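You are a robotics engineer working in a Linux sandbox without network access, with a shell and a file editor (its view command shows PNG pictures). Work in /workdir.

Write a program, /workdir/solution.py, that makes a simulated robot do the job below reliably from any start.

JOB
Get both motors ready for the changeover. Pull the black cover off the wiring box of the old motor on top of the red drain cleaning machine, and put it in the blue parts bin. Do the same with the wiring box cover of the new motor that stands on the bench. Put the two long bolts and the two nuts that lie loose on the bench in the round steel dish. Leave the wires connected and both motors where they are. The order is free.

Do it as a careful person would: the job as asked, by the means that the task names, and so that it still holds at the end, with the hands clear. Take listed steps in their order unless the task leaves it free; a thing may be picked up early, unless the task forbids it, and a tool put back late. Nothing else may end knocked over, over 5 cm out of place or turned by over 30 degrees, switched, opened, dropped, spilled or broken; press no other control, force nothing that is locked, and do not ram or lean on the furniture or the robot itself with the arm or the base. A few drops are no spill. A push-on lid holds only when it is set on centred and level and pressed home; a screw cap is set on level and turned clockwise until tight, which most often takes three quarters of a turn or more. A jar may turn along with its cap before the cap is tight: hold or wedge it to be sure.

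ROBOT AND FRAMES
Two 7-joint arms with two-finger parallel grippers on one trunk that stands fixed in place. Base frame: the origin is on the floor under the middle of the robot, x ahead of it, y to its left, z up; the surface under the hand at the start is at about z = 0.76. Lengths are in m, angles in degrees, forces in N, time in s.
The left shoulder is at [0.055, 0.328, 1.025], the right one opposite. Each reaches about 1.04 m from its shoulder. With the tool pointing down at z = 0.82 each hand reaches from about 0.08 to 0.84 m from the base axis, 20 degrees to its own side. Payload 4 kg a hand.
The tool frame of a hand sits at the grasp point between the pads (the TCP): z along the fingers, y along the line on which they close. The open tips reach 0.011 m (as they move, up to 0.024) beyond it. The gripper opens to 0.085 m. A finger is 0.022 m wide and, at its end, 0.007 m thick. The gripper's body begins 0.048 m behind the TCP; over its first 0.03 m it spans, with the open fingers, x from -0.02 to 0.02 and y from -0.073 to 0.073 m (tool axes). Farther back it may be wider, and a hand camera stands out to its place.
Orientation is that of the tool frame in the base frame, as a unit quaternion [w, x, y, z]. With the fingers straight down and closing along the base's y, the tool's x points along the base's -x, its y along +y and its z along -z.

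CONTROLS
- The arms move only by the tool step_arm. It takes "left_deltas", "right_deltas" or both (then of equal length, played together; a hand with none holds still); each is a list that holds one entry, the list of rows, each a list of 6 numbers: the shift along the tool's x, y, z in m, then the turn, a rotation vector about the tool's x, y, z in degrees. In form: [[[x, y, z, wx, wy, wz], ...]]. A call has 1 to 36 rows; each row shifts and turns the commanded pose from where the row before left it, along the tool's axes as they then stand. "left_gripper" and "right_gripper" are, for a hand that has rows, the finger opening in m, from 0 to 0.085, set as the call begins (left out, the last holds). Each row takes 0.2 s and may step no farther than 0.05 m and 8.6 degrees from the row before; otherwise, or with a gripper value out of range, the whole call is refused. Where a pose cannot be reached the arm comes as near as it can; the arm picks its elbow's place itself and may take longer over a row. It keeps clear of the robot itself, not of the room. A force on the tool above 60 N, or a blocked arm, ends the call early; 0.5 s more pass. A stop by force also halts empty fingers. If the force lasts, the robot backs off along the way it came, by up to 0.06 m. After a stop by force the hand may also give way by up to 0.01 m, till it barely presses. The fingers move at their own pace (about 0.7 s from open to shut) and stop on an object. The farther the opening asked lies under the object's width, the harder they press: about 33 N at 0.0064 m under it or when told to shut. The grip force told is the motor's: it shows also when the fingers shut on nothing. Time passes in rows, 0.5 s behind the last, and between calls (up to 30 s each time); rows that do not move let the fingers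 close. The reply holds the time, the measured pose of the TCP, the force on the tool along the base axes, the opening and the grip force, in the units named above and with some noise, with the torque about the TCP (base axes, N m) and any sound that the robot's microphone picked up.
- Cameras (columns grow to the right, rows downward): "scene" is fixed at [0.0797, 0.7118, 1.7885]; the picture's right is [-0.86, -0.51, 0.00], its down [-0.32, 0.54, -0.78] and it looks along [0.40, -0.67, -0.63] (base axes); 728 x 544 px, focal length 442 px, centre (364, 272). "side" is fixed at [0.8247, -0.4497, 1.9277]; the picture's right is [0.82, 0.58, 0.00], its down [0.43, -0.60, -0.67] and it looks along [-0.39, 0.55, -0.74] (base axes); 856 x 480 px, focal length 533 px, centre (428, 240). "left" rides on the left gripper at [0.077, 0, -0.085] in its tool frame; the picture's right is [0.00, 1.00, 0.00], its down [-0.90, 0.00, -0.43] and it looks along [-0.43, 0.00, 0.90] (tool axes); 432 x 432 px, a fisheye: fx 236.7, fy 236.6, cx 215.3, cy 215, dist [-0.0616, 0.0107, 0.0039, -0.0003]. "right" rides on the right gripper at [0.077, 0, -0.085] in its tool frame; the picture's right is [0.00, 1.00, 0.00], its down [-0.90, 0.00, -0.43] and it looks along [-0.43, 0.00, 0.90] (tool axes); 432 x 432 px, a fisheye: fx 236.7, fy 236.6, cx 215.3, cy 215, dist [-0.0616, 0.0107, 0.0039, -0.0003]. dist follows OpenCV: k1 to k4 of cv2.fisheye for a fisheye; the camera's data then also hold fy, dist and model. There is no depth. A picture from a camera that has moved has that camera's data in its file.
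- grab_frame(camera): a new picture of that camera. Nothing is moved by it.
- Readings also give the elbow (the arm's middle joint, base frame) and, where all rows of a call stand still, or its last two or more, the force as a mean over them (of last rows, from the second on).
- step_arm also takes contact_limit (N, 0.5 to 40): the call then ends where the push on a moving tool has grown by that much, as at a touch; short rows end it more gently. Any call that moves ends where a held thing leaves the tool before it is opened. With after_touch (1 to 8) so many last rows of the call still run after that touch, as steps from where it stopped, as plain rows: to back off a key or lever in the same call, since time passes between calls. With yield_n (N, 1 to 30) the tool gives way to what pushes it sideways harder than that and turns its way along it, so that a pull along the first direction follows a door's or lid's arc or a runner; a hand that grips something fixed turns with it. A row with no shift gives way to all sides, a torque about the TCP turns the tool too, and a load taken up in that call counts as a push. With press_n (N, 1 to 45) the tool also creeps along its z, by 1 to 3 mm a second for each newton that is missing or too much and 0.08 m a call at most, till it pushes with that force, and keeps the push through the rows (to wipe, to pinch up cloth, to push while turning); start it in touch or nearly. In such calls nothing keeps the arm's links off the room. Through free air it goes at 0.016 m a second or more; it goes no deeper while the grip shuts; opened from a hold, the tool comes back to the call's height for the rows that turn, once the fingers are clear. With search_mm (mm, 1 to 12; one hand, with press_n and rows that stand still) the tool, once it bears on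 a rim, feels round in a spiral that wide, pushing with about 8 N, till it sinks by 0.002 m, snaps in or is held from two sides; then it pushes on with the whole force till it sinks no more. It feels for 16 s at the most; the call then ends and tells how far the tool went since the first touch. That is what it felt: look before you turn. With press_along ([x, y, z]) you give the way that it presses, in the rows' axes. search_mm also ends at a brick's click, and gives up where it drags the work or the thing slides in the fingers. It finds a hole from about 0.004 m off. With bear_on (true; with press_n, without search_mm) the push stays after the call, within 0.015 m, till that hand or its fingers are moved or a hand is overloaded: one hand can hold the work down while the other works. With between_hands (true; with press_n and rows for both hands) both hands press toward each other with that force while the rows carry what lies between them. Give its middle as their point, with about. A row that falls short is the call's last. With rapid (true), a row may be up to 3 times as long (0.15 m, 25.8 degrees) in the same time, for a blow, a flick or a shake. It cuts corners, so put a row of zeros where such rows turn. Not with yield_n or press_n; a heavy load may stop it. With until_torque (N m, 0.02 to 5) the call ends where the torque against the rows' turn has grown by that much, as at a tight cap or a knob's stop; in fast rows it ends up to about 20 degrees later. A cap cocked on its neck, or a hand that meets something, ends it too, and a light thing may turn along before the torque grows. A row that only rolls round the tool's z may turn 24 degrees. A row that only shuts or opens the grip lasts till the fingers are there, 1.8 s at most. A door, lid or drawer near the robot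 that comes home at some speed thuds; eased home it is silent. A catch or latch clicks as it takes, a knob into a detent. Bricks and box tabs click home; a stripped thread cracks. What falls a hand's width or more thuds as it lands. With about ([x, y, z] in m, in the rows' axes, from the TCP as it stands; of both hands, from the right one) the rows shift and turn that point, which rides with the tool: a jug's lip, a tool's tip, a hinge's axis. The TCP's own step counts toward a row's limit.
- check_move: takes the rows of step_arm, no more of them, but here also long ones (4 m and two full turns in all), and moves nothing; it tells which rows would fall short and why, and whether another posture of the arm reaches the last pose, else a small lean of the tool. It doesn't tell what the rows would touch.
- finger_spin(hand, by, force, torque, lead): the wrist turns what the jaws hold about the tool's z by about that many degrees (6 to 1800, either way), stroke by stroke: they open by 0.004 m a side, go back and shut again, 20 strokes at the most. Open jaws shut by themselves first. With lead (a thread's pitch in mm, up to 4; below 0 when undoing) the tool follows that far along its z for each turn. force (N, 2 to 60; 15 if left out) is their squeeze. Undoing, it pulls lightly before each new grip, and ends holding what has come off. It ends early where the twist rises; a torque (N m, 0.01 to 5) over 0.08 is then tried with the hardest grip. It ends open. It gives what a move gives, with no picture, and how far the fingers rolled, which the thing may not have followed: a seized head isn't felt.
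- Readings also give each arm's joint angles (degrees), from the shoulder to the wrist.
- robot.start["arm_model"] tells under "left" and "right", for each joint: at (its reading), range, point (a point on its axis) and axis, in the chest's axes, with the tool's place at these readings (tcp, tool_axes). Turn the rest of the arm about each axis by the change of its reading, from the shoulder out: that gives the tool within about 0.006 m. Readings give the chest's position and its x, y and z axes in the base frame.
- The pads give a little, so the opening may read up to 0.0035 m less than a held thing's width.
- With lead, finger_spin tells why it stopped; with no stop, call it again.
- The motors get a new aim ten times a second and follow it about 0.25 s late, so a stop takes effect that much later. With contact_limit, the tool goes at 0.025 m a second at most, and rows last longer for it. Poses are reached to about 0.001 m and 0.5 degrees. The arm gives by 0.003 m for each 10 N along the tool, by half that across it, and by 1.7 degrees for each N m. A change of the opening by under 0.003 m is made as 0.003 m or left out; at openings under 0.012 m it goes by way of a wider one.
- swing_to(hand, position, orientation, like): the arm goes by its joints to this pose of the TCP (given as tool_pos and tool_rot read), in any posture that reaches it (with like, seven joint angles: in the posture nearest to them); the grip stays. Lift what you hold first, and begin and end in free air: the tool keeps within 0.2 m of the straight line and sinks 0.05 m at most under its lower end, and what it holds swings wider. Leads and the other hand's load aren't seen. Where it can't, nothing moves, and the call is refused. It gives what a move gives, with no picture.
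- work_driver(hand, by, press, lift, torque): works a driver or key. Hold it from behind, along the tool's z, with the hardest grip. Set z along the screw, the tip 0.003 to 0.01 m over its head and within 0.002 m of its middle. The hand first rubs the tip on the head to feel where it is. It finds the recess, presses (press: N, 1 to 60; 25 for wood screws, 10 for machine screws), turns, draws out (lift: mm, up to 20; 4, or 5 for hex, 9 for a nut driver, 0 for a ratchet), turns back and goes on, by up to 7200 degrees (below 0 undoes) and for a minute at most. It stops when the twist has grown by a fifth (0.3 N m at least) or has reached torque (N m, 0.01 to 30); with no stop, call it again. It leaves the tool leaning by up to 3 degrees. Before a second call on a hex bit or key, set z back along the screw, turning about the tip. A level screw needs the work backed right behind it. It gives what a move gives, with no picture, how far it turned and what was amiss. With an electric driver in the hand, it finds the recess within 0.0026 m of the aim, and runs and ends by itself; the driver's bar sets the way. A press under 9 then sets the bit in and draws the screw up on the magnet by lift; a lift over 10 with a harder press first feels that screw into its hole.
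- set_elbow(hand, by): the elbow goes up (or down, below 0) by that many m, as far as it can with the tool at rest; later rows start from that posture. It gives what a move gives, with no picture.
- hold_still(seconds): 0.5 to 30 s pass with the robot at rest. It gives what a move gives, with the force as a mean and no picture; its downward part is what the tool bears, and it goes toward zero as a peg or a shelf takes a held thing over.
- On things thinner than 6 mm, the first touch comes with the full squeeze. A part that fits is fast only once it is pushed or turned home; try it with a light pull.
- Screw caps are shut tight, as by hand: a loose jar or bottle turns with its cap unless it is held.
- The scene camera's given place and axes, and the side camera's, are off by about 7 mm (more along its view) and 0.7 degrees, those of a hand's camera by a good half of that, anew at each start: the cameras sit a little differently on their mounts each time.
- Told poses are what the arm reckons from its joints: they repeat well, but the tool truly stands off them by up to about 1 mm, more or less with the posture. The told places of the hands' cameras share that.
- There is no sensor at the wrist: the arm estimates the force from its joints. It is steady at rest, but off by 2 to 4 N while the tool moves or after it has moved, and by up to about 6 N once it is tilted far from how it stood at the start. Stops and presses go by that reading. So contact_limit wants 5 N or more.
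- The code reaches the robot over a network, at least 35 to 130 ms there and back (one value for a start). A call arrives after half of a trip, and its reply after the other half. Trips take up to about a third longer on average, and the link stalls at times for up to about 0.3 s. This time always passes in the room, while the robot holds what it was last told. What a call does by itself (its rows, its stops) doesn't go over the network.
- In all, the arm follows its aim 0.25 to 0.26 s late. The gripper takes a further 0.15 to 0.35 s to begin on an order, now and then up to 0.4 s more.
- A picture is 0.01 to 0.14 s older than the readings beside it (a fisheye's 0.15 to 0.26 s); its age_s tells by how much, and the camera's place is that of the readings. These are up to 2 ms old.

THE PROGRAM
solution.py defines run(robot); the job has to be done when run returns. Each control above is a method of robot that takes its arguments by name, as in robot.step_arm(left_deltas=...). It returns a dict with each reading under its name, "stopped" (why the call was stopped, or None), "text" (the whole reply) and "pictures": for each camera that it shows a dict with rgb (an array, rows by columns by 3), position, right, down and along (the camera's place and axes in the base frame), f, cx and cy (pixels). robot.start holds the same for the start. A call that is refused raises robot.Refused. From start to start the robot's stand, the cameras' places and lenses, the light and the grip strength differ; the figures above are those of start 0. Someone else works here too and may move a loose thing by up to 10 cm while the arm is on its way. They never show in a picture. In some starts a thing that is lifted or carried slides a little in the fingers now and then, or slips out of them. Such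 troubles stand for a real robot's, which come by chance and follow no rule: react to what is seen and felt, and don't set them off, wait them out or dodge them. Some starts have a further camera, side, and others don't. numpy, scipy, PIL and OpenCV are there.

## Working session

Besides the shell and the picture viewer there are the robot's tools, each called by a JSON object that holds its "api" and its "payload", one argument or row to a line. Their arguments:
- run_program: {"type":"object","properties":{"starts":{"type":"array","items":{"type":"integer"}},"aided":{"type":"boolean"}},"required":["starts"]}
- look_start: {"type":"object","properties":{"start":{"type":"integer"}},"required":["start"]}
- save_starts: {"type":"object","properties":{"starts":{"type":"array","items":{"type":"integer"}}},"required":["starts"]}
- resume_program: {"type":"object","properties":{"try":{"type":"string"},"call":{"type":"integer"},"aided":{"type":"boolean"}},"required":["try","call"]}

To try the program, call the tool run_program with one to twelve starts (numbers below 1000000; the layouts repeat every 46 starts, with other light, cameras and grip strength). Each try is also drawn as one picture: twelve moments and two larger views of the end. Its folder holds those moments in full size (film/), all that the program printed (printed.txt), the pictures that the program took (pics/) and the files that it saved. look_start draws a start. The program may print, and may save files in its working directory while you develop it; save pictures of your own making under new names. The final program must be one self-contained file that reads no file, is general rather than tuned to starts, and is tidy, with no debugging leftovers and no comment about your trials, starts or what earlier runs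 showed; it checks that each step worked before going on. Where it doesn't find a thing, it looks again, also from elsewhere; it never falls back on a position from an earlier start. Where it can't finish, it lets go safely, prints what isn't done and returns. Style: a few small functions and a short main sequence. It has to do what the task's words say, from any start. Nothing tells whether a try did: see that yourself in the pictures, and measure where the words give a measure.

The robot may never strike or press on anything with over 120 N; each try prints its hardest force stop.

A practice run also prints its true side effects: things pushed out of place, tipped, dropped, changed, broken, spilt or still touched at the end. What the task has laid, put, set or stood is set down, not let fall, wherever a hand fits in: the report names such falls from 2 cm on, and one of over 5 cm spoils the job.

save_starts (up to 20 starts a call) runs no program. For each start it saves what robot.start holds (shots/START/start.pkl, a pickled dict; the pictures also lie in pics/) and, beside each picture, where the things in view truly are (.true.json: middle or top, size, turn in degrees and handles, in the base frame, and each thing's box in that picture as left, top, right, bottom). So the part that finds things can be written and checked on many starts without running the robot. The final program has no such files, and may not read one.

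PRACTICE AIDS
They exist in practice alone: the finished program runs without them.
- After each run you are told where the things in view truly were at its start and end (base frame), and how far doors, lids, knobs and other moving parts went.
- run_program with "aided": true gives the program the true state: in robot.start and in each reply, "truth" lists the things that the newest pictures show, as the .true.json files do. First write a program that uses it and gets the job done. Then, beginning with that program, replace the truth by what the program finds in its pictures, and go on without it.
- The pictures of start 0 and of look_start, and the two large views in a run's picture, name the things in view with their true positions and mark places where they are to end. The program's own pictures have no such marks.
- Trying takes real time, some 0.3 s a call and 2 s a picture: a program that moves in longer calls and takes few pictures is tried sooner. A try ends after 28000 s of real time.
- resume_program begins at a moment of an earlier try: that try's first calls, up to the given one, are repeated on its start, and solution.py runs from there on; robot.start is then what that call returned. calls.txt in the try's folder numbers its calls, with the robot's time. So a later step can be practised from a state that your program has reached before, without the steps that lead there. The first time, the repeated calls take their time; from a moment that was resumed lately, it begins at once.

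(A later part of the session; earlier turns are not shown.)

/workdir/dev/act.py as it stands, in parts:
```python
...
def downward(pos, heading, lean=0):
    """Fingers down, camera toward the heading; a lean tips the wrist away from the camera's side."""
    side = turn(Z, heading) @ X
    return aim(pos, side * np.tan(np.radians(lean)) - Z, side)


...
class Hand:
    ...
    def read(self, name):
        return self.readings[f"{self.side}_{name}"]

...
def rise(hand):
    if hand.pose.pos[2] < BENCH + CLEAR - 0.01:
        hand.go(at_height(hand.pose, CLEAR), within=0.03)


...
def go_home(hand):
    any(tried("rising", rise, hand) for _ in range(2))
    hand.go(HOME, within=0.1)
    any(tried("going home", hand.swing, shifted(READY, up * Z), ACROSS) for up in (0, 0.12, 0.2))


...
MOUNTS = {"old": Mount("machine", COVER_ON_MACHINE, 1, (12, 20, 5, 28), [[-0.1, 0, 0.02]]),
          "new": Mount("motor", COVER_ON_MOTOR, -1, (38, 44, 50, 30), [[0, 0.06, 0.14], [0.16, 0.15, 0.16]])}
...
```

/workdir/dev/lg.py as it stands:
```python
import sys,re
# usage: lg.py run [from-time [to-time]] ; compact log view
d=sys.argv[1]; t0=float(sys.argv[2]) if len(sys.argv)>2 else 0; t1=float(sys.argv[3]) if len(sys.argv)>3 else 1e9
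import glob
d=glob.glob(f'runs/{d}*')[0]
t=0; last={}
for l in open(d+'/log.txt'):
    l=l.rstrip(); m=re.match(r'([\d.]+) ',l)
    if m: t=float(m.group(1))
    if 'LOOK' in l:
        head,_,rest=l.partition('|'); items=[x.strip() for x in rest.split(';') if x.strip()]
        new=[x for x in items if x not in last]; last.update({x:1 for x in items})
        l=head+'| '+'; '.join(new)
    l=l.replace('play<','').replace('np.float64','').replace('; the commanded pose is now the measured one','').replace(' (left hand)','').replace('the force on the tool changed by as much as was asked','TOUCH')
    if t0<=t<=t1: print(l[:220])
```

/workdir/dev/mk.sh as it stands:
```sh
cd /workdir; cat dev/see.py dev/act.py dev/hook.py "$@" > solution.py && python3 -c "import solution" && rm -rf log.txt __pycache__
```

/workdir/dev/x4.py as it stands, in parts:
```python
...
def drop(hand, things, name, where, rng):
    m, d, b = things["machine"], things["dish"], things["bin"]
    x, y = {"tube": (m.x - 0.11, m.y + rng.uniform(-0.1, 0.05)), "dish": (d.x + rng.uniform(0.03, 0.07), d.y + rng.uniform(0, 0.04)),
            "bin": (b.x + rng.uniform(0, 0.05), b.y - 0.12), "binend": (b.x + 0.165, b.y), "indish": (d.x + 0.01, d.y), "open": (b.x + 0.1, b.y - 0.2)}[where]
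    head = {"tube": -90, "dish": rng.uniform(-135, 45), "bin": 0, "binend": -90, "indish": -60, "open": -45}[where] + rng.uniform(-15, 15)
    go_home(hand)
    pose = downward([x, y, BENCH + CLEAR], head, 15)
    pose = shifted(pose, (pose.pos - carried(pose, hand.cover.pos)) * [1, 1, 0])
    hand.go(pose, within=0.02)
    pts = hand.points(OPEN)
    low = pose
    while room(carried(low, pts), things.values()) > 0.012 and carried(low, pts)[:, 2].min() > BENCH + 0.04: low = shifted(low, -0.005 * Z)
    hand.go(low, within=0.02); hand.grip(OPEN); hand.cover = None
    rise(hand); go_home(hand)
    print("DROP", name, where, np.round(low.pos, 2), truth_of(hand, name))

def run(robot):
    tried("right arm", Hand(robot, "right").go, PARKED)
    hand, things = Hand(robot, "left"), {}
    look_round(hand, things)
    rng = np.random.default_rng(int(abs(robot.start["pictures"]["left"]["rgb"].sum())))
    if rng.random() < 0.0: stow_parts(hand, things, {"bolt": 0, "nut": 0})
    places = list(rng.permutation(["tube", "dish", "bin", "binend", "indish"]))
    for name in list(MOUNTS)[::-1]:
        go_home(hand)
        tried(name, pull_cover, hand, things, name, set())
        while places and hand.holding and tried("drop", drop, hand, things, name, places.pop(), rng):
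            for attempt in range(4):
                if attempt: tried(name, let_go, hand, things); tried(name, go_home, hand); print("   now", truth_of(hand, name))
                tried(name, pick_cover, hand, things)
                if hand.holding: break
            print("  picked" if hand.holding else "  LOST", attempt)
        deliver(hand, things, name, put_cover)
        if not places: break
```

```bash
cd /workdir; python3 - <<'EOF'
s=open('dev/x4.py').read()
s=s.replace('if rng.random() < 0.0:','if rng.random() < 1.0:')
s=s.replace('["tube", "dish", "bin", "binend", "indish"]','["tube", "tube", "bin", "binend", "dish"]')
s=s.replace('''    go_home(hand)
    pose = downward([x''','''    rise(hand)
    pose = downward([x''')
s=s.replace("for name in list(MOUNTS)[::-1]:","for name in list(MOUNTS):")
open('dev/x4.py','w').write(s)
EOF
sh dev/mk.sh dev/x4.py
```

```text
(no output)
```

{"api": "run_program", "payload": {
  "starts": [15,23,26,27],
  "aided": true
}}

```text
start 15: the program ran to its end; ended at 654 s after 474 calls; force stops 0; side effects: motor cover was dropped, not set down; spare cover was dropped, not set down; picture: runs/027_start15/film.png
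truly, at the start (base frame, m): bolt bin top [0.37, 0.2, 0.764], turned -90.0 degrees; bolt middle [0.33, 0.02, 0.769], turned -90.0 degrees; steel parts dish middle [0.34, -0.12, 0.777], turned -90.0 degrees; bolt middle [0.41, 0.03, 0.769], turned -90.0 degrees; nut middle [0.48, -0.01, 0.764], turned -90.0 degrees; nut middle [0.47, -0.1, 0.764], turned -90.0 degrees; new motor direction switch middle [0.354, -0.32, 0.909], turned to -0.0 degrees (shut -24.0, open 24.0); new motor reset button middle [0.416, -0.236, 0.885], slid to -0.0 (shut 0.0, open 0.003); new motor box cover middle [0.318, -0.325, 0.862], turned -90.0 degrees; new motor middle [0.412, -0.329, 0.838], turned -90.0 degrees; new motor pulley middle [0.43, -0.459, 0.835], turned to 0.0 degrees (shut 0.0, open 360.0); bolt bin middle [0.37, 0.2, 0.822], turned -90.0 degrees; machine cord middle [0.617, -0.299, 0.846]; old motor hose barb middle [0.7, 0.161, 1.211], turned to -0.0 degrees (shut 0.0, open 3.0); old motor box cover middle [0.686, 0.107, 1.261], turned -96.0 degrees; front motor bolt middle [0.723, 0.102, 1.157], turned -96.0 degrees
truly, at the end (base frame, m): bolt bin top [0.35, 0.205, 0.764], turned -94.0 degrees; bolt middle [0.362, -0.13, 0.78], turned 44.0 degrees; steel parts dish middle [0.34, -0.12, 0.777], turned -90.0 degrees; bolt middle [0.328, -0.102, 0.78], turned 44.0 degrees; nut middle [0.322, -0.138, 0.775], turned -15.0 degrees; nut middle [0.362, -0.1, 0.775], turned -14.0 degrees; new motor reset button middle [0.416, -0.236, 0.885], slid to -0.0 (shut 0.0, open 0.003); new motor direction switch middle [0.354, -0.32, 0.909], turned to -0.0 degrees (shut -24.0, open 24.0); new motor middle [0.412, -0.329, 0.838], turned -90.0 degrees; machine cord middle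 [0.618, -0.299, 0.846]; old motor box cover middle [0.548, -0.247, 0.763], turned -77.0 degrees; folding handle middle [0.788, -0.074, 1.116], turned to -0.0 degrees (shut 0.0, open 180.0); new motor blue wire middle [0.329, -0.348, 0.828]; new motor pulley middle [0.43, -0.459, 0.835], turned to 0.0 degrees (shut 0.0, open 360.0); belt guard middle [0.784, -0.029, 1.178], turned -96.0 degrees; front motor bolt middle [0.723, 0.102, 1.157], turned -96.0 degrees
truly, parts that move: new motor direction switch turns from -24 (shut) to 24 (open) degrees: -0 at the start, -0 to -0 on the way, -0 at the end; new motor reset button slides from 0 (shut) to 3 (open) mm: -0 at the start, -0 to -0 on the way, -0 at the end; new motor pulley turns from 0 (shut) to 360 (open) degrees: 0 at the start, 0 to 0 on the way, 0 at the end; old motor hose barb turns from 0 (shut) to 3 (open) degrees: -0 at the start, -0 to -0 on the way, 0 at the end; old motor direction switch turns from -24 (shut) to 24 (open) degrees: 0 at the start, 0 to 0 on the way, 0 at the end; old motor reset button slides from 0 (shut) to 3 (open) mm: -0 at the start, -0 to -0 on the way, -0 at the end; pliers handle turns from 0 (shut) to 28 (open) degrees: 0 at the start, 0 to 0 on the way, 0 at the end; folding handle turns from 0 (shut) to 180 (open) degrees: -0 at the start, -0 to -0 on the way, -0 at the end
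DROP old tube [0.59 0.03 1.02] []
old: the hand cannot get there
   now [([0.512, 0.016, 0.763], 100.0, 0)]
  picked 1
DROP old dish [ 0.37 -0.04  0.82] [([0.381, -0.074, 0.791], 98.0, 23)]
  picked 0
DROP old bin [0.33 0.08 0.92] [([0.36, 0.066, 0.763], -173.0, 0)]
old: the hand cannot get there
   now [([0.415, 0.033, 0.763], -172.0, 0)]
  picked 1
DROP old tube [0.58 0.01 1.02] []
old: the hand cannot get there
   now []
old: the hand cannot get there
   now []
old: the hand cannot get there
   now []
old: the hand cannot get there
  LOST 3
DROP new binend [0.51 0.17 0.92] [([0.515, 0.21, 0.763], -95.0, 0)]
new: the hand cannot get there
   now [([0.515, 0.21, 0.763], -95.0, 0)]
new: the hand cannot get there
   now [([0.515, 0.21, 0.763], -95.0, 0)]
new: the hand cannot get there
   now [([0.515, 0.21, 0.763], -95.0, 0)]
new: the hand cannot get there
  LOST 3

start 23: the program ran to its end; ended at 697 s after 456 calls; force stops 0; side effects: spare cover was dropped, not set down; motor cover was dropped, not set down; picture: runs/027_start23/film.png
truly, at the start (base frame, m): bolt bin top [0.42, 0.2, 0.764], turned -90.0 degrees; bolt middle [0.38, 0.02, 0.769], turned -90.0 degrees; steel parts dish middle [0.39, -0.12, 0.777], turned -90.0 degrees; bolt middle [0.46, 0.03, 0.769], turned -90.0 degrees; nut middle [0.53, -0.01, 0.764], turned -90.0 degrees; nut middle [0.52, -0.1, 0.764], turned -90.0 degrees; new motor direction switch middle [0.404, -0.32, 0.909], turned to -0.0 degrees (shut -24.0, open 24.0); new motor box cover middle [0.368, -0.325, 0.862], turned -90.0 degrees; new motor reset button middle [0.466, -0.236, 0.885], slid to -0.0 (shut 0.0, open 0.003); new motor middle [0.462, -0.329, 0.838], turned -90.0 degrees;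 new motor pulley middle [0.48, -0.459, 0.835], turned to 0.0 degrees (shut 0.0, open 360.0); bolt bin middle [0.42, 0.2, 0.822], turned -90.0 degrees; machine cord middle [0.667, -0.299, 0.846]; old motor hose barb middle [0.75, 0.161, 1.211], turned to -0.0 degrees (shut 0.0, open 3.0); old motor box cover middle [0.736, 0.107, 1.261], turned -96.0 degrees
truly, at the end (base frame, m): bolt bin top [0.404, 0.215, 0.764], turned -87.0 degrees; bolt middle [0.399, -0.146, 0.78], turned -4.0 degrees; steel parts dish middle [0.392, -0.122, 0.777], turned -93.0 degrees; bolt middle [0.398, -0.102, 0.78], turned -4.0 degrees; nut middle [0.366, -0.122, 0.775], turned -62.0 degrees; nut middle [0.42, -0.124, 0.775], turned -48.0 degrees; bolt bin middle [0.404, 0.215, 0.822], turned -87.0 degrees; new motor box cover middle [0.399, 0.217, 0.767], turned -87.0 degrees; air hose end middle [0.63, 0.411, 0.765], turned 103.0 degrees; new motor pulley middle [0.48, -0.459, 0.835], turned to -0.0 degrees (shut 0.0, open 360.0); new motor blue wire middle [0.379, -0.348, 0.828]; nut driver middle [0.35, -0.61, 0.775], turned -90.0 degrees; long nose pliers middle [0.408, 0.578, 0.766], turned -90.0 degrees; pliers handle middle [0.435, 0.605, 0.766], turned to 0.0 degrees (shut 0.0, open 28.0); new motor middle [0.462, -0.329, 0.838], turned -90.0 degrees; old motor hose barb middle [0.75, 0.161, 1.211], turned to 0.0 degrees (shut 0.0, open 3.0)
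truly, parts that move: new motor direction switch turns from -24 (shut) to 24 (open) degrees: -0 at the start, -0 to -0 on the way, 0 at the end; new motor reset button slides from 0 (shut) to 3 (open) mm: -0 at the start, -0 to -0 on the way, -0 at the end; new motor pulley turns from 0 (shut) to 360 (open) degrees: 0 at the start, 0 to 0 on the way, -0 at the end; old motor hose barb turns from 0 (shut) to 3 (open) degrees: -0 at the start, -0 to -0 on the way, 0 at the end; old motor direction switch turns from -24 (shut) to 24 (open) degrees: 0 at the start, 0 to 0 on the way, 0 at the end; motor plate turns from 0 (shut) to 0 (open) degrees: -0 at the start, -0 to -0 on the way, -0 at the end; pliers handle turns from 0 (shut) to 28 (open) degrees: 0 at the start, 0 to 0 on the way, 0 at the end; folding handle turns from 0 (shut) to 180 (open) degrees: -0 at the start, -0 to -0 on the way, -0 at the end
DROP old tube [0.64 0.   1.02] []
old: no cover is to be seen
   now []
old: no cover is to be seen
   now []
old: no cover is to be seen
   now []
old: no cover is to be seen
  LOST 3
DROP new binend [0.58 0.17 0.91] []
new: a move fell short
   now []
  picked 1
DROP new dish [ 0.46 -0.07  0.82] [([0.434, -0.106, 0.795], -122.0, 9)]
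  picked 0
DROP new bin [0.41 0.09 0.91] [([0.402, -0.02, 0.763], 10.0, 180)]
  picked 0
DROP new tube [0.63 0.04 1.02] []
new: a move fell short
   now []
new: a move fell short
   now []
  picked 2

start 26: the program ran to its end; ended at 572 s after 354 calls; force stops 0; side effects: none; picture: runs/027_start26/film.png
truly, at the start (base frame, m): bolt bin top [0.42, 0.3, 0.764], turned -90.0 degrees; bolt middle [0.38, 0.12, 0.769], turned -90.0 degrees; steel parts dish middle [0.39, -0.02, 0.777], turned -90.0 degrees; bolt middle [0.46, 0.13, 0.769], turned -90.0 degrees; nut middle [0.53, 0.09, 0.764], turned -90.0 degrees; nut middle [0.52, 0.0, 0.764], turned -90.0 degrees; new motor direction switch middle [0.404, -0.22, 0.909], turned to -0.0 degrees (shut -24.0, open 24.0); new motor box cover middle [0.368, -0.225, 0.862], turned -90.0 degrees; new motor pulley middle [0.48, -0.359, 0.835], turned to 0.0 degrees (shut 0.0, open 360.0); new motor reset button middle [0.466, -0.136, 0.885], slid to -0.0 (shut 0.0, open 0.003); new motor middle [0.462, -0.229, 0.838], turned -90.0 degrees; bolt bin middle [0.42, 0.3, 0.822], turned -90.0 degrees; nut driver middle [0.35, -0.51, 0.775], turned -90.0 degrees; old motor box cover middle [0.736, 0.207, 1.261], turned -96.0 degrees; front motor bolt middle [0.773, 0.202, 1.157], turned -96.0 degrees; machine cord middle [0.667, -0.199, 0.846]
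truly, at the end (base frame, m): bolt bin top [0.417, 0.305, 0.764], turned -89.0 degrees; bolt middle [0.408, -0.033, 0.78], turned 44.0 degrees; steel parts dish middle [0.39, -0.02, 0.777], turned -90.0 degrees; bolt middle [0.376, -0.004, 0.78], turned 44.0 degrees; nut middle [0.371, -0.038, 0.775], turned -14.0 degrees; nut middle [0.411, 0.001, 0.775], turned -14.0 degrees; bolt bin middle [0.417, 0.305, 0.822], turned -89.0 degrees; old motor box cover middle [0.418, 0.306, 0.767], turned -89.0 degrees; nut driver middle [0.35, -0.51, 0.775], turned -90.0 degrees; black wire middle [0.742, 0.192, 1.246]; new motor pulley middle [0.48, -0.359, 0.835], turned to 0.0 degrees (shut 0.0, open 360.0); white wire middle [0.751, 0.192, 1.237]; green wire middle [0.746, 0.214, 1.246]; cord gland middle [0.753, 0.145, 1.245], turned -53.0 degrees; old motor cord locknut middle [0.754, 0.153, 1.247], turned to 0.0 degrees (shut 0.0, open 3.0); new motor direction switch middle [0.404, -0.22, 0.909], turned to -0.0 degrees (shut -24.0, open 24.0)
truly, parts that move: new motor direction switch turns from -24 (shut) to 24 (open) degrees: -0 at the start, -0 to -0 on the way, -0 at the end; new motor pulley turns from 0 (shut) to 360 (open) degrees: 0 at the start, 0 to 0 on the way, 0 at the end; new motor reset button slides from 0 (shut) to 3 (open) mm: -0 at the start, -0 to -0 on the way, -0 at the end; old motor direction switch turns from -24 (shut) to 24 (open) degrees: 0 at the start, 0 to 0 on the way, 0 at the end; motor plate turns from 0 (shut) to 0 (open) degrees: -0 at the start, -0 to -0 on the way, -0 at the end; guard clip bar turns from 0 (shut) to 0 (open) degrees: -0 at the start, -0 to -0 on the way, -0 at the end; pliers handle turns from 0 (shut) to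 28 (open) degrees: 0 at the start, 0 to 0 on the way, 0 at the end; folding handle turns from 0 (shut) to 180 (open) degrees: -0 at the start, -0 to -0 on the way, -0 at the end
DROP old tube [0.63 0.22 1.02] []
old: the hand cannot get there
   now []
old: the hand cannot get there
   now []
  picked 2
DROP old bin [0.41 0.19 0.92] [([0.38, 0.178, 0.763], 174.0, 0)]
old: the hand cannot get there
   now [([0.414, 0.122, 0.763], 173.0, 0)]
  picked 1
DROP old tube [0.63 0.15 1.02] []
  picked 0
DROP old binend [0.57 0.35 0.92] []
  picked 0
DROP old dish [ 0.4  -0.04  0.83] [([0.442, -0.016, 0.794], -150.0, 9)]
  picked 0

start 27: the program ran to its end; ended at 822 s after 543 calls; force stops 0; side effects: none; picture: runs/027_start27/film.png
truly, at the start (base frame, m): bolt bin top [0.47, 0.25, 0.764], turned -90.0 degrees; bolt middle [0.43, 0.07, 0.769], turned -90.0 degrees; steel parts dish middle [0.44, -0.07, 0.777], turned -90.0 degrees; bolt middle [0.51, 0.08, 0.769], turned -90.0 degrees; nut middle [0.58, 0.04, 0.764], turned -90.0 degrees; nut middle [0.57, -0.05, 0.764], turned -90.0 degrees; new motor direction switch middle [0.454, -0.27, 0.909], turned to -0.0 degrees (shut -24.0, open 24.0); new motor box cover middle [0.418, -0.275, 0.862], turned -90.0 degrees; new motor reset button middle [0.516, -0.186, 0.885], slid to -0.0 (shut 0.0, open 0.003); new motor middle [0.512, -0.279, 0.838], turned -90.0 degrees; new motor pulley middle [0.53, -0.409, 0.835], turned to 0.0 degrees (shut 0.0, open 360.0); bolt bin middle [0.47, 0.25, 0.822], turned -90.0 degrees; nut driver middle [0.4, -0.56, 0.775], turned -90.0 degrees
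truly, at the end (base frame, m): bolt bin top [0.434, 0.264, 0.764], turned -95.0 degrees; bolt middle [0.442, -0.093, 0.78], turned -1.0 degrees; steel parts dish middle [0.44, -0.07, 0.777], turned -90.0 degrees; bolt middle [0.503, -0.021, 0.769], turned 130.0 degrees; nut middle [0.414, -0.071, 0.775], turned -61.0 degrees; nut middle [0.471, -0.071, 0.775], turned -90.0 degrees; front motor bolt middle [0.823, 0.152, 1.157], turned -96.0 degrees; old motor box cover middle [0.588, 0.193, 0.783], turned 61.0 degrees; new motor box cover middle [0.627, 0.075, 0.763], turned -101.0 degrees; drain cleaning machine middle [0.899, 0.135, 1.039], turned -94.0 degrees; cable drum middle [0.896, 0.128, 0.967], turned to -0.0 degrees (shut 0.0, open 360.0); white wire middle [0.801, 0.142, 1.236]; black wire middle [0.792, 0.142, 1.246]; green wire middle [0.796, 0.164, 1.246]; cord gland middle [0.803, 0.095, 1.244], turned -53.0 degrees; guard clip bar middle [0.889, 0.067, 1.13], turned to -0.0 degrees (shut 0.0, open 0.0)
truly, parts that move: new motor direction switch turns from -24 (shut) to 24 (open) degrees: -0 at the start, -0 to -0 on the way, -0 at the end; new motor reset button slides from 0 (shut) to 3 (open) mm: -0 at the start, -0 to -0 on the way, -0 at the end; new motor pulley turns from 0 (shut) to 360 (open) degrees: 0 at the start, 0 to 0 on the way, -0 at the end; old motor direction switch turns from -24 (shut) to 24 (open) degrees: 0 at the start, 0 to 0 on the way, 0 at the end; pliers handle turns from 0 (shut) to 28 (open) degrees: 0 at the start, 0 to 0 on the way, 0 at the end; folding handle turns from 0 (shut) to 180 (open) degrees: -0 at the start, -0 to -0 on the way, -0 at the end; guard clip bar turns from 0 (shut) to 0 (open) degrees: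 -0 at the start, -0 to -0 on the way, -0 at the end; cable drum turns from 0 (shut) to 360 (open) degrees: -0 at the start, -0 to -0 on the way, -0 at the end
bolt: the fingers missed it
bolt: stopped in row 7 (left hand): the held thing left the tool; the commanded pose is now the measured one
bolt: a move fell short
bolt: a move fell short
bolt: a move fell short
DROP old dish [ 0.52 -0.06  0.82] [([0.507, -0.018, 0.78], 136.0, 26)]
old: a move fell short
   now [([0.503, -0.021, 0.782], 134.0, 28)]
  picked 1
DROP old binend [0.63 0.21 0.92] [([0.592, 0.195, 0.8], 92.0, 91)]
old: no cover is to be seen
   now [([0.592, 0.195, 0.8], 92.0, 91)]
old: no cover is to be seen
   now [([0.592, 0.195, 0.8], 92.0, 91)]
old: no cover is to be seen
   now [([0.592, 0.195, 0.8], 92.0, 91)]
old: no cover is to be seen
  LOST 3
DROP new tube [0.69 0.16 1.02] []
new: a move fell short
   now []
new: a move fell short
   now []
  picked 2
DROP new tube [0.69 0.12 1.02] []
new: a move fell short
   now []
new: the cover did not come off
   now [([0.625, 0.076, 0.763], -99.0, 0)]
new: the cover did not come off
   now [([0.626, 0.075, 0.763], -100.0, 0)]
new: the cover did not come off
  LOST 3
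```

```bash
cd /workdir; python3 dev/lg.py 027_start27 95 260 | grep -v "^    \(dish\|motor\|bin\|machine\|nut\|bolt\) " | sed 's/<tried<persist//; s/<stow_parts//' | cut -c1-200 | head -90
```

```text
99.5 go<hover<pick_part<tried [0.4318 0.0679 0.8457] w 0.0852 0.0 F [-1.0, -0.9, -0.4] q [ 54  35  28 102 -22  48  72]
    LOOK p012 pick_part<tried | 
    parts [('bolt', (0.4302), (0.0701), 92)]
102.8 grip<pick_part<tried [0.4316 0.0682 0.8455] w 0.0364 0.1 F [-0.7, -0.9, -1.2] q [ 54  35  28 102 -22  48  72]
104.2 go<hover<pick_part<tried [0.4306 0.07   0.8457] w 0.0364 0.1 F [-0.5, -1.3, -1.3] q [ 54  35  28 103 -22  48  73]
105.1 go<pick_part<tried [0.4295 0.0703 0.8055] w 0.0364 0.1 F [-0.3, -0.8, -0.1] q [ 52  39  25 104 -24  42  75]
106.7 feel<pick_part<tried [0.4309 0.0698 0.7847] w 0.0364 0.1 F [0.1, -1.3, -0.9] q [ 51  41  24 105 -25  39  76]
108.8 grip<pick_part<tried [0.4306 0.0696 0.7852] w 0.0095 41.9 F [0.5, -1.3, -0.8] q [ 51  41  24 105 -25  39  76]
112.5 go<hover<put_part<tried<deliver [ 0.4193 -0.0714  0.8345] w 0.0095 41.6 F [-0.6, -0.2, -1.6] q [ 75  51  50  85 -42  64 -17]
    LOOK p013 put_part<tried<deliver | bolt [0.42, -0.072, 0.818] -1.0/0
114.8 go<hover<put_part<tried<deliver [ 0.4422 -0.0922  0.8336] w 0.0095 41.8 F [0.3, -1.0, -2.5] q [ 72  54  49  78 -42  67 -19]
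117.3 feel<put_part<tried<deliver [ 0.4428 -0.0921  0.7963] w 0.0095 42.0 F [0.8, -1.8, -0.4] q [ 71  56  47  79 -43  63 -18] stopped in row 10: TOUCH; the commanded pose now lies on the row's line, a
119.1 grip<release<put_part<tried<deliver [ 0.442  -0.0927  0.7962] w 0.018 0.0 F [0.9, -2.0, -0.9] q [ 71  56  47  79 -43  63 -18]
120.0 go<put_part<tried<deliver [ 0.4415 -0.0917  0.8554] w 0.018 0.1 F [0.0, -0.5, -2.8] q [ 72  52  49  76 -39  69 -21]
121.6 go<rise<let_go<tried<deliver [ 0.4421 -0.0909  1.0201] w 0.018 0.1 F [-2.1, 0.3, -1.9] q [ 71  44  53  59 -33  91 -28]
123.7 grip<let_go<tried<deliver [ 0.4424 -0.0908  1.0192] w 0.0852 0.0 F [-1.9, 0.4, -0.9] q [ 70  44  53  59 -33  91 -27]
126.9 go<travel<views<surveys<loose_parts [0.4982 0.1392 1.0504] w 0.0848 0.1 F [-0.2, -0.8, 0.4] q [ 31  21  33  88 -37  77 100]
    LOOK p014 views<surveys<loose_parts | bolt [0.442, -0.093, 0.78] -1.0/0
    parts [('bolt', (0.512), (0.0782), 93)]
131.5 go<hover<pick_part<tried [0.512  0.0783 0.8454] w 0.0852 0.1 F [-0.9, -2.1, -1.0] q [ 49  43  34  89 -28  57  81]
    LOOK p015 pick_part<tried | 
    parts [('bolt', (0.51), (0.0851), 92)]
134.9 grip<pick_part<tried [0.5124 0.0785 0.8458] w 0.036 0.1 F [-0.9, -1.9, -1.5] q [ 49  43  34  89 -28  57  81]
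136.2 go<hover<pick_part<tried [0.5097 0.0846 0.846 ] w 0.036 0.0 F [0.6, -1.6, -2.3] q [ 49  42  34  90 -27  56  82]
137.2 go<pick_part<tried [0.5101 0.0847 0.8046] w 0.036 0.0 F [-0.3, -0.8, -0.3] q [ 47  46  32  92 -29  51  83]
138.5 feel<pick_part<tried [0.5109 0.0859 0.7856] w 0.036 0.1 F [-0.4, -1.6, 1.0] q [ 47  48  31  93 -30  48  84]
140.4 grip<pick_part<tried [0.5101 0.0853 0.7856] w 0.0 33.2 F [0.0, -1.7, 0.1] q [ 47  47  31  93 -30  48  84]
142.2 grip<release<pick_part<tried [0.5101 0.0853 0.7856] w 0.008 0.0 F [0.0, -1.8, 0.1] q [ 47  47  31  93 -30  48  84]
PRINT bolt: the fingers missed it
143.9 go<rise<let_go<tried<deliver [0.5106 0.0858 1.0202] w 0.008 0.0 F [-1.0, 0.9, -1.7] q [ 51  32  39  74 -19  81  75]
146.3 grip<let_go<tried<deliver [0.5111 0.0858 1.0204] w 0.0852 0.0 F [-1.0, 0.8, -0.8] q [ 51  32  39  74 -19  81  75]
147.8 go<travel<views<surveys<loose_parts [0.4976 0.1404 1.0496] w 0.0852 0.0 F [-0.4, 0.0, 0.0] q [ 31  21  33  88 -38  78 100]
    LOOK p016 views<surveys<loose_parts | bolt [0.516, -0.017, 0.769] -92.0/0
    parts [('bolt', (0.5187), (-0.0184), -87)]
152.6 go<hover<pick_part<tried [ 0.5186 -0.0061  0.8454] w 0.0852 0.0 F [-1.6, -0.4, -0.3] q [ 54  49  34  77 -28  63  71]
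    LOOK p017 pick_part<tried | 
    parts [('bolt', (0.5161), (-0.0117), -90)]
155.7 grip<pick_part<tried [ 0.5185 -0.0066  0.8461] w 0.036 0.1 F [-1.4, -0.5, -0.3] q [ 54  49  34  77 -28  63  71]
157.0 go<hover<pick_part<tried [0.5163 0.0006 0.8453] w 0.036 0.1 F [-1.1, -1.6, -1.0] q [ 53  48  33  78 -27  62  74]
157.8 go<pick_part<tried [0.5161 0.0002 0.8063] w 0.036 0.0 F [0.6, -1.2, -0.5] q [ 53  51  33  80 -30  57  76]
159.3 feel<pick_part<tried [0.516  0.0001 0.784 ] w 0.036 0.1 F [0.0, -1.4, -0.7] q [ 53  53  32  81 -31  55  77]
161.3 grip<pick_part<tried [0.5159 0.0001 0.7839] w 0.0196 41.9 F [-0.1, -1.3, -0.6] q [ 53  53  32  81 -31  55  77]
163.2 go<hover<put_part<tried<deliver [ 0.4779 -0.0285  0.8349] w 0.0 33.7 F [0.7, -1.1, -1.7] q [ 64  50  43  82 -36  62  40] stopped in row 7: the held thing left the tool
PRINT bolt: stopped in row 7: the held thing left the tool
165.5 go<rise<let_go<tried<deliver [ 0.4779 -0.0291  1.0192] w 0.0 33.7 F [-1.8, -1.5, -0.5] q [ 63  39  47  64 -27  87  32]
168.6 grip<let_go<tried<deliver [ 0.4779 -0.029   1.0201] w 0.0852 0.1 F [-1.5, -1.2, -0.9] q [ 63  39  47  64 -27  87  32]
170.6 go<travel<views<surveys<loose_parts [0.498  0.1405 1.0502] w 0.0852 0.0 F [-0.8, -0.4, -1.9] q [ 20  20  18  88 -32  74  96]
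    LOOK p018 views<surveys<loose_parts | bolt [0.499, -0.021, 0.765] 122.0/172
    parts [('bolt', (0.5034), (-0.0234), -59)]
175.7 grip<slide_clear<best_grasp<grasp_for<pick_part<tried [0.4979 0.1404 1.0502] w 0.0 34.1 F [-0.7, -0.3, -1.9] q [ 20  20  18  88 -32  75  96]
178.4 go<travel<hover<slide_clear<best_grasp<grasp_for<pick_part<tried [ 0.4997 -0.0056  0.8609] w 0.0 34.0 F [-0.4, -0.5, -1.4] q [ 53  44  28  80 -22  61  24]
182.3 feel<slide_clear<best_grasp<grasp_for<pick_part<tried [ 0.4994 -0.0049  0.7932] w 0.0 33.3 F [-0.3, -1.3, -0.9] q [ 51  50  25  83 -24  53  26] stopped in row 16: TOUCH; the commanded pose now l
186.7 slide_clear<best_grasp<grasp_for<pick_part<tried [0.5583 0.0255 0.7835] w 0.0 34.1 F [-6.8, -5.5, 8.7] q [ 43  54  24  75 -24  56  30]
187.6 go<slide_clear<best_grasp<grasp_for<pick_part<tried [0.5597 0.0295 0.838 ] w 0.0 33.8 F [-1.8, -1.2, -2.1] q [ 43  49  24  73 -21  62  29]
PRINT bolt: a move fell short
189.9 go<rise<let_go<tried<deliver [0.5607 0.0286 1.0183] w 0.0 34.1 F [-0.9, -1.9, -0.9] q [ 42  41  27  54 -17  88  24]
192.6 grip<let_go<tried<deliver [0.5608 0.0286 1.0184] w 0.0848 0.2 F [-0.8, -2.0, -0.9] q [ 42  41  27  54 -17  88  24]
194.8 go<travel<views<surveys<loose_parts [0.4975 0.1398 1.0505] w 0.0848 0.1 F [-1.0, 0.0, -0.5] q [ 17  20  14  87 -30  74  94]
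    LOOK p019 views<surveys<loose_parts | bolt [0.498, -0.024, 0.766] 134.0/119
    parts [('bolt', (0.5023), (-0.0232), 129)]
201.0 grip<slide_clear<best_grasp<grasp_for<pick_part<tried [0.4972 0.1408 1.0505] w 0.0 33.9 F [-0.8, -0.5, -0.5] q [ 17  20  14  88 -30  74  94]
203.8 go<travel<hover<slide_clear<best_grasp<grasp_for<pick_part<tried [ 0.5188 -0.0337  0.8616] w 0.0 33.7 F [-0.4, -2.0, -0.6] q [ 51  48  26  72 -21  65  21]
207.4 feel<slide_clear<best_grasp<grasp_for<pick_part<tried [ 0.5179 -0.033   0.8007] w 0.0 33.7 F [0.4, -1.7, -0.7] q [ 50  52  23  75 -22  57  22] stopped in row 15: TOUCH; the commanded pose now li
211.6 slide_clear<best_grasp<grasp_for<pick_part<tried [ 0.5759 -0.0024  0.7834] w 0.0 33.4 F [-6.9, -5.8, 8.4] q [ 42  57  22  67 -22  60  26]
212.5 go<slide_clear<best_grasp<grasp_for<pick_part<tried [0.5776 0.0008 0.8385] w 0.0 34.4 F [-0.7, -0.7, -2.1] q [ 43  53  23  65 -20  66  25]
PRINT bolt: a move fell short
214.8 go<rise<let_go<tried<deliver [0.5783 0.0007 1.0193] w 0.0 33.3 F [-1.2, -2.6, -0.6] q [ 41  46  25  44 -18  93  21]
217.9 grip<let_go<tried<deliver [0.5786 0.0005 1.0194] w 0.0848 0.0 F [-0.9, -1.2, -0.8] q [ 41  46  24  44 -18  93  21]
220.0 go<travel<views<surveys<loose_parts [0.4971 0.1395 1.0508] w 0.0848 0.0 F [-1.1, 0.2, -0.8] q [ 14  19  10  87 -29  73  93]
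    LOOK p020 views<surveys<loose_parts | bolt [0.5, -0.023, 0.768] 124.0/60
    parts [('bolt', (0.5033), (-0.0237), -59)]
225.3 grip<slide_clear<best_grasp<grasp_for<pick_part<tried [0.4974 0.1395 1.0506] w 0.0 26.6 F [-1.1, 0.3, -0.6] q [ 15  19  10  87 -29  73  93]
228.1 go<travel<hover<slide_clear<best_grasp<grasp_for<pick_part<tried [ 0.4992 -0.006   0.8612] w 0.0 25.8 F [0.0, -1.8, -2.0] q [ 49  43  22  80 -17  60  21]
231.8 feel<slide_clear<best_grasp<grasp_for<pick_part<tried [ 0.4995 -0.0057  0.793 ] w 0.0 26.8 F [-0.8, 0.7, -0.4] q [ 49  49  21  83 -20  52  23] stopped in row 16: TOUCH; the commanded pose now li
236.2 slide_clear<best_grasp<grasp_for<pick_part<tried [0.5577 0.0251 0.7836] w 0.0 26.5 F [-4.8, -4.8, 8.8] q [ 41  53  19  75 -20  55  28]
237.2 go<slide_clear<best_grasp<grasp_for<pick_part<tried [0.5594 0.0287 0.8366] w 0.0 26.4 F [0.7, -0.6, -2.3] q [ 41  49  20  73 -17  61  26]
PRINT bolt: a move fell short
238.7 go<rise<let_go<tried<deliver [0.5597 0.0283 1.0207] w 0.0 26.4 F [0.7, -0.8, -2.5] q [ 41  40  22  54 -14  88  22]
240.8 grip<let_go<tried<deliver [0.5599 0.0283 1.0209] w 0.0852 0.1 F [0.5, -0.9, -1.9] q [ 41  40  22  54 -14  88  22]
243.0 go<travel<views<surveys<loose_parts [0.4979 0.1392 1.0508] w 0.0852 0.0 F [-0.1, -1.2, -1.5] q [ 13  20   7  87 -28  73  92]
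    LOOK p021 views<surveys<loose_parts | bolt [0.503, -0.021, 0.769] 130.0/0
    parts [('bolt', (0.5047), (-0.022), -50)]
247.1 go<travel<views<surveys<loose_parts [ 0.4972 -0.1399  1.0502] w 0.0852 0.0 F [-0.8, -0.7, -1.4] q [ 41  35   6  62 -25  69  60]
    LOOK p022 views<surveys<loose_parts | 
    parts [('bolt', (0.5035), (-0.023), -46)]
251.7 go<travel<views<surveys<loose_parts [0.5004 0.3308 1.0487] w 0.0852 0.1 F [-1.5, -0.7, -2.0] q [ -7  22  14  84 -29  85 117]
    LOOK p023 views<surveys<loose_parts | 
    parts [('bolt', (0.5082), (-0.0254), -53)]
254.7 go<travel<views<surveys<loose_parts [0.5775 0.2596 1.0498] w 0.0852 0.0 F [-1.1, -0.8, -0.8] q [  0  30  12  71 -30  85 105]
    LOOK p024 views<surveys<loose_parts | 
```

```bash
cd /workdir; python3 dev/lg.py 027_start27 735 790 | grep -v "^    \(dish\|motor\|bin\|machine\|nut\|bolt\) " | grep -v go_home | cut -c1-200 | head -50
```

```text
736.4 go<take_cover<pick_cover<tried [0.6276 0.1306 0.8347] w 0.0852 0.1 F [0.4, -1.6, -1.6] q [ 34  53  38  73 -41  66 106]
    LOOK p089 take_cover<pick_cover<tried | 
    cover [ 0.0006 -0.0001 -0.0001  0.4217  0.157   0.0543] 0.6375287498036271
738.7 go<take_cover<pick_cover<tried [0.6293 0.1262 0.8019] w 0.0852 0.0 F [0.3, -0.9, 0.7] q [ 33  56  36  72 -42  64 107]
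739.8 feel<take_cover<pick_cover<tried [0.6286 0.1263 0.8001] w 0.0852 0.1 F [1.2, 0.3, -1.6] q [ 33  56  36  73 -42  64 107] stopped in row 3: TOUCH; the commanded pose now lies on the row's line, as
740.5 go<take_cover<pick_cover<tried [0.627  0.1264 0.8033] w 0.0852 0.0 F [2.4, 0.4, -2.0] q [ 33  55  36  73 -42  64 107]
742.3 feel<take_cover<pick_cover<tried [0.6265 0.1236 0.784 ] w 0.0852 0.0 F [2.4, 1.0, -0.7] q [ 33  57  35  74 -42  61 107] stopped in row 6: TOUCH; the commanded pose now lies on the row's line, as
743.0 go<take_cover<pick_cover<tried [0.6305 0.1264 0.8019] w 0.0852 0.1 F [1.5, -0.3, -2.0] q [ 33  56  35  72 -41  63 106]
745.2 feel<take_cover<pick_cover<tried [0.6325 0.1222 0.7774] w 0.0857 0.0 F [1.7, -0.7, 0.3] q [ 32  58  34  72 -42  62 106] stopped in row 6: TOUCH; the commanded pose now lies on the row's line, as
746.6 grip<take_cover<pick_cover<tried [0.6318 0.1217 0.7777] w 0.0852 0.0 F [2.0, -0.3, -0.4] q [ 32  58  34  72 -42  62 106]
747.3 go<take_cover<pick_cover<tried [0.6311 0.1234 0.7968] w 0.0852 0.0 F [0.7, 0.2, -1.2] q [ 32  56  34  72 -41  63 105]
PRINT new: the cover did not come off
749.1 go<rise<let_go<tried [0.6317 0.1229 1.0202] w 0.0852 0.1 F [1.7, -0.8, -2.3] q [ 31  45  39  50 -34  92  94]
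750.4 grip<let_go<tried [0.6319 0.1225 1.0197] w 0.0852 0.1 F [1.7, -0.8, -1.6] q [ 31  45  38  50 -34  92  94]
PRINT    now [([0.625, 0.076, 0.763], -99.0, 0)]
758.3 go<travel<views<surveys<first<pick_cover<tried [0.5    0.1394 1.0504] w 0.0852 0.1 F [-1.1, -0.8, -1.0] q [ 36  23  41  88 -40  80 103]
    LOOK p090 views<surveys<first<pick_cover<tried | old cover [0.587, 0.194, 0.786] 60.0/143; bolt bin [0.435, 0.264, 0.822] -95.0/0; new cover [0.625, 0.076, 0.763] -99.0/0
    cover [ 0.6272  0.0752 81.8083] 0.825 1.0 0.8287292293895856
    cover [ 0.0007  0.0005 -0.0035 -0.6952  2.7874 -1.001 ] 0.6125449372588436
    cover [ 0.0016  0.0023 -0.0111 -0.6923  8.8139 -2.2147] 0.5610653731960301
    cover [-0.0031  0.0088 -0.0105  7.981   0.9736 -0.1086] 0.24403006690199489
762.6 go<travel<views<surveys<first<pick_cover<tried [0.5804 0.176  1.0497] w 0.0852 0.1 F [0.3, -0.7, -1.7] q [ 25  34  41  71 -46  89 106]
    LOOK p091 views<surveys<first<pick_cover<tried | 
    cover [ 0.627   0.0733 81.6527] 0.885 1.0 0.8151447190539088
    cover [   0.5824    0.1979 -118.4048] 0.92 1.0 0.9737186743710449
    cover [ 0.0016  0.0003 -0.0015 -0.4302 -2.4859  0.5717] 0.5903671185641866
    cover [ 0.0018  0.0012 -0.009  -2.2197 -6.9144  1.275 ] 0.555184770316523
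    cover [  0.0028   0.0033  -0.0186  -3.6693 -11.7985   1.9559] 0.32313377479664085
767.8 go<travel<pick_cover<tried [0.6336 0.1231 0.8333] w 0.0852 0.2 F [1.7, -0.5, -1.7] q [ 37  55  41  68 -39  69 103]
768.5 go<take_cover<pick_cover<tried [0.6325 0.1225 0.8333] w 0.0852 0.1 F [1.8, -0.6, -1.4] q [ 37  55  41  69 -39  69 103]
    LOOK p092 take_cover<pick_cover<tried | 
    cover [ 0.0005  0.0012 -0.0008 -0.0645  4.3118 -0.7375] 0.6623523425223304
771.0 go<take_cover<pick_cover<tried [0.6332 0.1292 0.8296] w 0.0852 0.1 F [1.2, -1.1, -1.7] q [ 33  54  38  70 -42  68 108]
    LOOK p093 take_cover<pick_cover<tried | 
    cover [ 0.0003 -0.0003  0.      0.8261  0.2074 -0.1521] 0.6326146432196922
773.5 go<take_cover<pick_cover<tried [0.6336 0.1253 0.8012] w 0.0852 0.2 F [0.5, 0.1, -2.0] q [ 32  57  36  70 -42  66 108]
775.4 feel<take_cover<pick_cover<tried [0.6333 0.1202 0.7777] w 0.0852 0.1 F [-0.5, -1.0, 0.4] q [ 33  59  36  70 -44  64 109] stopped in row 6: TOUCH; the commanded pose now lies on the row's line, a
776.2 go<take_cover<pick_cover<tried [0.6314 0.1251 0.801 ] w 0.0852 0.1 F [1.0, -0.1, -1.5] q [ 33  57  37  71 -42  66 108]
777.9 feel<take_cover<pick_cover<tried [0.6315 0.121  0.7775] w 0.0852 0.1 F [1.0, 0.6, 2.6] q [ 33  59  35  71 -43  63 109]
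778.8 go<take_cover<pick_cover<tried [0.6352 0.1242 0.7992] w 0.0852 0.0 F [0.1, 0.0, -1.3] q [ 33  58  37  70 -43  66 109]
781.0 feel<take_cover<pick_cover<tried [0.6362 0.1208 0.7775] w 0.0852 0.3 F [1.4, 0.2, 0.6] q [ 32  60  36  69 -44  65 109] stopped in row 6: TOUCH; the commanded pose now lies on the row's line, as 
782.4 grip<take_cover<pick_cover<tried [0.6361 0.1208 0.7776] w 0.0852 0.4 F [1.1, 0.4, 0.2] q [ 33  59  36  69 -44  64 109]
783.1 go<take_cover<pick_cover<tried [0.6361 0.1216 0.7967] w 0.0852 0.1 F [1.2, -0.3, -2.4] q [ 33  58  36  69 -42  66 108]
PRINT new: the cover did not come off
784.9 go<rise<let_go<tried [0.6355 0.1212 1.0206] w 0.0852 0.1 F [0.6, 0.1, -0.8] q [ 30  47  41  47 -36  95  96]
786.2 grip<let_go<tried [0.6356 0.1209 1.0204] w 0.0852 0.1 F [0.8, 0.5, -0.1] q [ 30  47  41  47 -36  95  96]
```

```bash
cd /workdir; python3 dev/lg.py 027_start15 | grep -A200 "DROP old bin" | grep -E "PRINT|LOOK|slide_clear|cover \[" | grep -v "grip<" | cut -c1-180 | head -75
```

```text
PRINT DROP old bin [0.33 0.08 0.92] [([0.36, 0.066, 0.763], -173.0, 0)]
    LOOK p037 views<surveys<first<pick_cover<tried | old cover [0.36, 0.066, 0.763] -173.0/0
    cover [0.361  0.0674 5.6886] 0.975 1.0 0.8330631595401701
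    cover [-0.0006 -0.0011  0.0011 -1.7476 -3.8767  0.7938] 0.6533005025464168
    cover [-0.0007 -0.0013 -0.0072 -0.0335 -7.7246  0.7496] 0.6459212711083202
    cover [ -0.0003  -0.001   -0.0176  -5.5906 -13.1321   0.8717] 0.5195506975456341
    LOOK p038 views<surveys<first<pick_cover<tried | 
    cover [0.3607 0.0676 7.2311] 0.975 1.0 0.8227347113812062
    cover [-0.0003 -0.0008 -0.0016 -2.3381  2.0541 -1.1421] 0.6007298742075663
    cover [ 0.0007 -0.0001 -0.0125 -4.4972  9.1822 -1.9187] 0.5840626466044764
    cover [ -0.0029   0.0025  -0.0145  10.5431 -15.6637   1.0056] 0.2890246785953972
384.3 go<hover<slide_clear<best_grasp<pick_cover<tried [0.326  0.0399 0.852 ] w 0.0 31.0 F [-1.4, -1.4, 2.2] q [ 72  30  35 113 -24  44  67]
387.9 feel<slide_clear<best_grasp<pick_cover<tried [0.3275 0.0384 0.7906] w 0.0 28.8 F [-1.0, -0.8, 3.3] q [ 67  36  28 116 -29  34  71] stopped in row 14: TOUCH; the commanded pos
392.1 slide_clear<best_grasp<pick_cover<tried [0.3866 0.0033 0.7904] w 0.0 28.9 F [-5.7, 2.9, 11.7] q [ 63  42  28 103 -28  42  70]
393.1 go<slide_clear<best_grasp<pick_cover<tried [0.3875 0.0041 0.8477] w 0.0 30.8 F [-0.5, -1.7, 0.6] q [ 65  36  30 101 -23  49  66]
PRINT old: the hand cannot get there
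PRINT    now [([0.415, 0.033, 0.763], -172.0, 0)]
    LOOK p039 views<surveys<first<pick_cover<tried | old cover [0.415, 0.033, 0.763] -172.0/0
    cover [0.4148 0.0338 7.7012] 0.975 1.0 0.8264781003821834
    cover [ 0.0001 -0.0005 -0.0006 -1.6917  2.6146 -0.5463] 0.6845799085926391
    cover [ 0.0008 -0.0005 -0.0104 -1.5753  7.4273 -0.902 ] 0.6652191087587387
    cover [ 0.003  -0.0001 -0.0105 13.7263  0.2603 -0.6665] 0.30909538352138266
    LOOK p040 views<surveys<first<pick_cover<tried | 
    cover [0.4154 0.0332 8.1093] 0.9825 1.0 0.763288167667254
    cover [-0.0006  0.0007 -0.0011 -1.9443  1.5582 -1.0464] 0.6141465683732223
    cover [ 0.0006  0.0017 -0.0113 -6.2037  9.0413 -1.7407] 0.5862737035462859
    cover [ 0.0022  0.0034 -0.0178  4.6543 16.7941 -3.2811] 0.30971651688161317
    LOOK p041 take_cover<pick_cover<tried | 
    cover [ 0.0013  0.      0.0005  1.9859 -2.8261  0.3141] 0.7116327650543566
    LOOK p042 take_cover<pick_cover<tried | 
    cover [ 0.     -0.0003  0.0002 -0.4153  0.1104 -0.0224] 0.7375716504543345
PRINT   picked 1
PRINT DROP old tube [0.58 0.01 1.02] []
    LOOK p043 views<surveys<first<pick_cover<tried | 
    LOOK p044 views<surveys<first<pick_cover<tried | old cover [0.548, -0.247, 0.763] -77.0/180
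    cover [  0.549   -0.2491 -78.2162] 0.9875 1.0 0.9184327746861952
    cover [-0.0009  0.0006 -0.004  -0.4613 -0.7232  2.0028] 0.5554949452138719
    cover [-0.0014 -0.0026 -0.0095 -0.2685  3.4319  2.2805] 0.5129781490070304
    cover [-0.0021 -0.0079 -0.0175 -1.8942 10.293   2.2502] 0.3227530877776207
    LOOK p045 views<surveys<first<pick_cover<tried | 
    cover [  0.5494  -0.25   -77.095 ] 0.98 1.0 0.9511336298024399
    cover [-0.0025 -0.0005 -0.0016  1.6013  0.4243  0.4132] 0.7897047315483744
    cover [-0.0031 -0.0009 -0.0093 -0.8104  3.8419  0.6607] 0.7649907910362544
    cover [-0.0048 -0.0019 -0.0185 -8.602   9.9434  1.4286] 0.551199025814812
PRINT old: the hand cannot get there
PRINT    now []
    LOOK p046 views<surveys<first<pick_cover<tried | 
    LOOK p047 views<surveys<first<pick_cover<tried | 
    cover [  0.5495  -0.2498 102.9436] 0.985 1.0 0.9242717339875187
    cover [ 0.0019  0.0009 -0.0026 -1.2877  0.1334  0.3925] 0.5565985507358393
    cover [ 0.0024  0.0053 -0.0043 -0.447  -6.5469  1.7189] 0.47504225137985523
    cover [  0.0031   0.0091  -0.0162   2.8617 -10.9905   0.8093] 0.33192671516620553
    LOOK p048 views<surveys<first<pick_cover<tried | 
    cover [  0.5484  -0.2504 -77.6378] 0.9925 1.0 0.95422250373922
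    cover [-0.0024 -0.0002 -0.0004  1.5936  1.9552  1.2384] 0.7779976055888536
    cover [-0.0031 -0.0006 -0.0096 -0.1193  3.6485  1.1092] 0.7496409991931445
    cover [-0.0047 -0.0016 -0.0182 -8.6422  7.8295  1.6142] 0.5429400451857108
PRINT old: the hand cannot get there
PRINT    now []
    LOOK p049 views<surveys<first<pick_cover<tried | 
    LOOK p050 views<surveys<first<pick_cover<tried | 
    cover [  0.549   -0.2497 -76.4469] 0.965 1.0 0.9243482702183298
    cover [-0.0016 -0.0001 -0.0041  2.1296 -0.9863 -0.325 ] 0.5585734056359193
    cover [-0.0017 -0.001  -0.0142  1.4235  1.1273  0.1128] 0.5355121882735904
    cover [-0.0031 -0.0086 -0.0164 -2.6444 10.8172  0.3709] 0.31686954152814845
    LOOK p051 views<surveys<first<pick_cover<tried | 
    cover [  0.549   -0.2492 101.5506] 0.985 1.0 0.9527372291336637
    cover [ 0.0017  0.0005 -0.0013  0.9656 -0.7316  1.884 ] 0.7694813858106953
    cover [ 0.0019  0.0009 -0.012  -0.1227 -2.3981  2.0826] 0.7564089863765098
    cover [ 0.0039  0.0024 -0.0175  5.61   -9.6129  2.5596] 0.5463941455767827
PRINT old: the hand cannot get there
PRINT    now []
    LOOK p052 views<surveys<first<pick_cover<tried | 
    LOOK p053 views<surveys<first<pick_cover<tried | 
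    cover [  0.549   -0.2497 -77.047 ] 0.985 1.0 0.9257584433494258
```

```bash
cd /workdir; python3 dev/lg.py 027_start15 | grep -A200 "DROP new binend" | grep -E "PRINT|LOOK|slide_clear|bin \[" | grep -v "grip<" | cut -c1-180 | head -40; python3 dev/lg.py 027_start23 | grep -A60 "DROP old tube" | grep -E "PRINT|LOOK|slide_clear|cover \[" | cut -c1-180 | head -14
```

```text
PRINT DROP new binend [0.51 0.17 0.92] [([0.515, 0.21, 0.763], -95.0, 0)]
    LOOK p058 views<surveys<first<pick_cover<tried | new cover [0.515, 0.21, 0.763] -95.0/0
    bin [ 0.3583  0.2162 -1.9876] 1.0 0.25 0.7838660338824266
    LOOK p059 views<surveys<first<pick_cover<tried | 
    LOOK p060 views<surveys<first<pick_cover<tried | 
PRINT new: the hand cannot get there
PRINT    now [([0.515, 0.21, 0.763], -95.0, 0)]
    LOOK p061 views<surveys<first<pick_cover<tried | 
    bin [ 0.3666  0.2282 -3.4159] 1.0 0.25 0.8783262691997141
    LOOK p062 views<surveys<first<pick_cover<tried | 
    LOOK p063 views<surveys<first<pick_cover<tried | 
PRINT new: the hand cannot get there
PRINT    now [([0.515, 0.21, 0.763], -95.0, 0)]
    LOOK p064 views<surveys<first<pick_cover<tried | 
    bin [0.3698 0.2203 2.7474] 1.0 0.15146485 0.7771729935135859
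    LOOK p065 views<surveys<first<pick_cover<tried | 
    LOOK p066 views<surveys<first<pick_cover<tried | 
PRINT new: the hand cannot get there
PRINT    now [([0.515, 0.21, 0.763], -95.0, 0)]
    LOOK p067 views<surveys<first<pick_cover<tried | 
    bin [ 0.3679  0.2248 -0.3001] 1.0 0.25 0.8343815249930794
    LOOK p068 views<surveys<first<pick_cover<tried | 
    LOOK p069 views<surveys<first<pick_cover<tried | 
PRINT new: the hand cannot get there
PRINT   LOST 3
PRINT DROP old tube [0.64 0.   1.02] []
    LOOK p027 views<surveys<first<pick_cover<tried | 
    LOOK p028 views<surveys<first<pick_cover<tried | 
    LOOK p029 views<surveys<first<pick_cover<tried | 
    LOOK p030 views<surveys<first<pick_cover<tried | 
    LOOK p031 views<surveys<first<pick_cover<tried | 
    LOOK p032 views<surveys<first<pick_cover<tried | 
    LOOK p033 views<surveys<first<pick_cover<tried | 
PRINT old: no cover is to be seen
PRINT    now []
    LOOK p034 views<surveys<first<pick_cover<tried | 
    LOOK p035 views<surveys<first<pick_cover<tried | 
    LOOK p036 views<surveys<first<pick_cover<tried | 
    LOOK p037 views<surveys<first<pick_cover<tried | 
```

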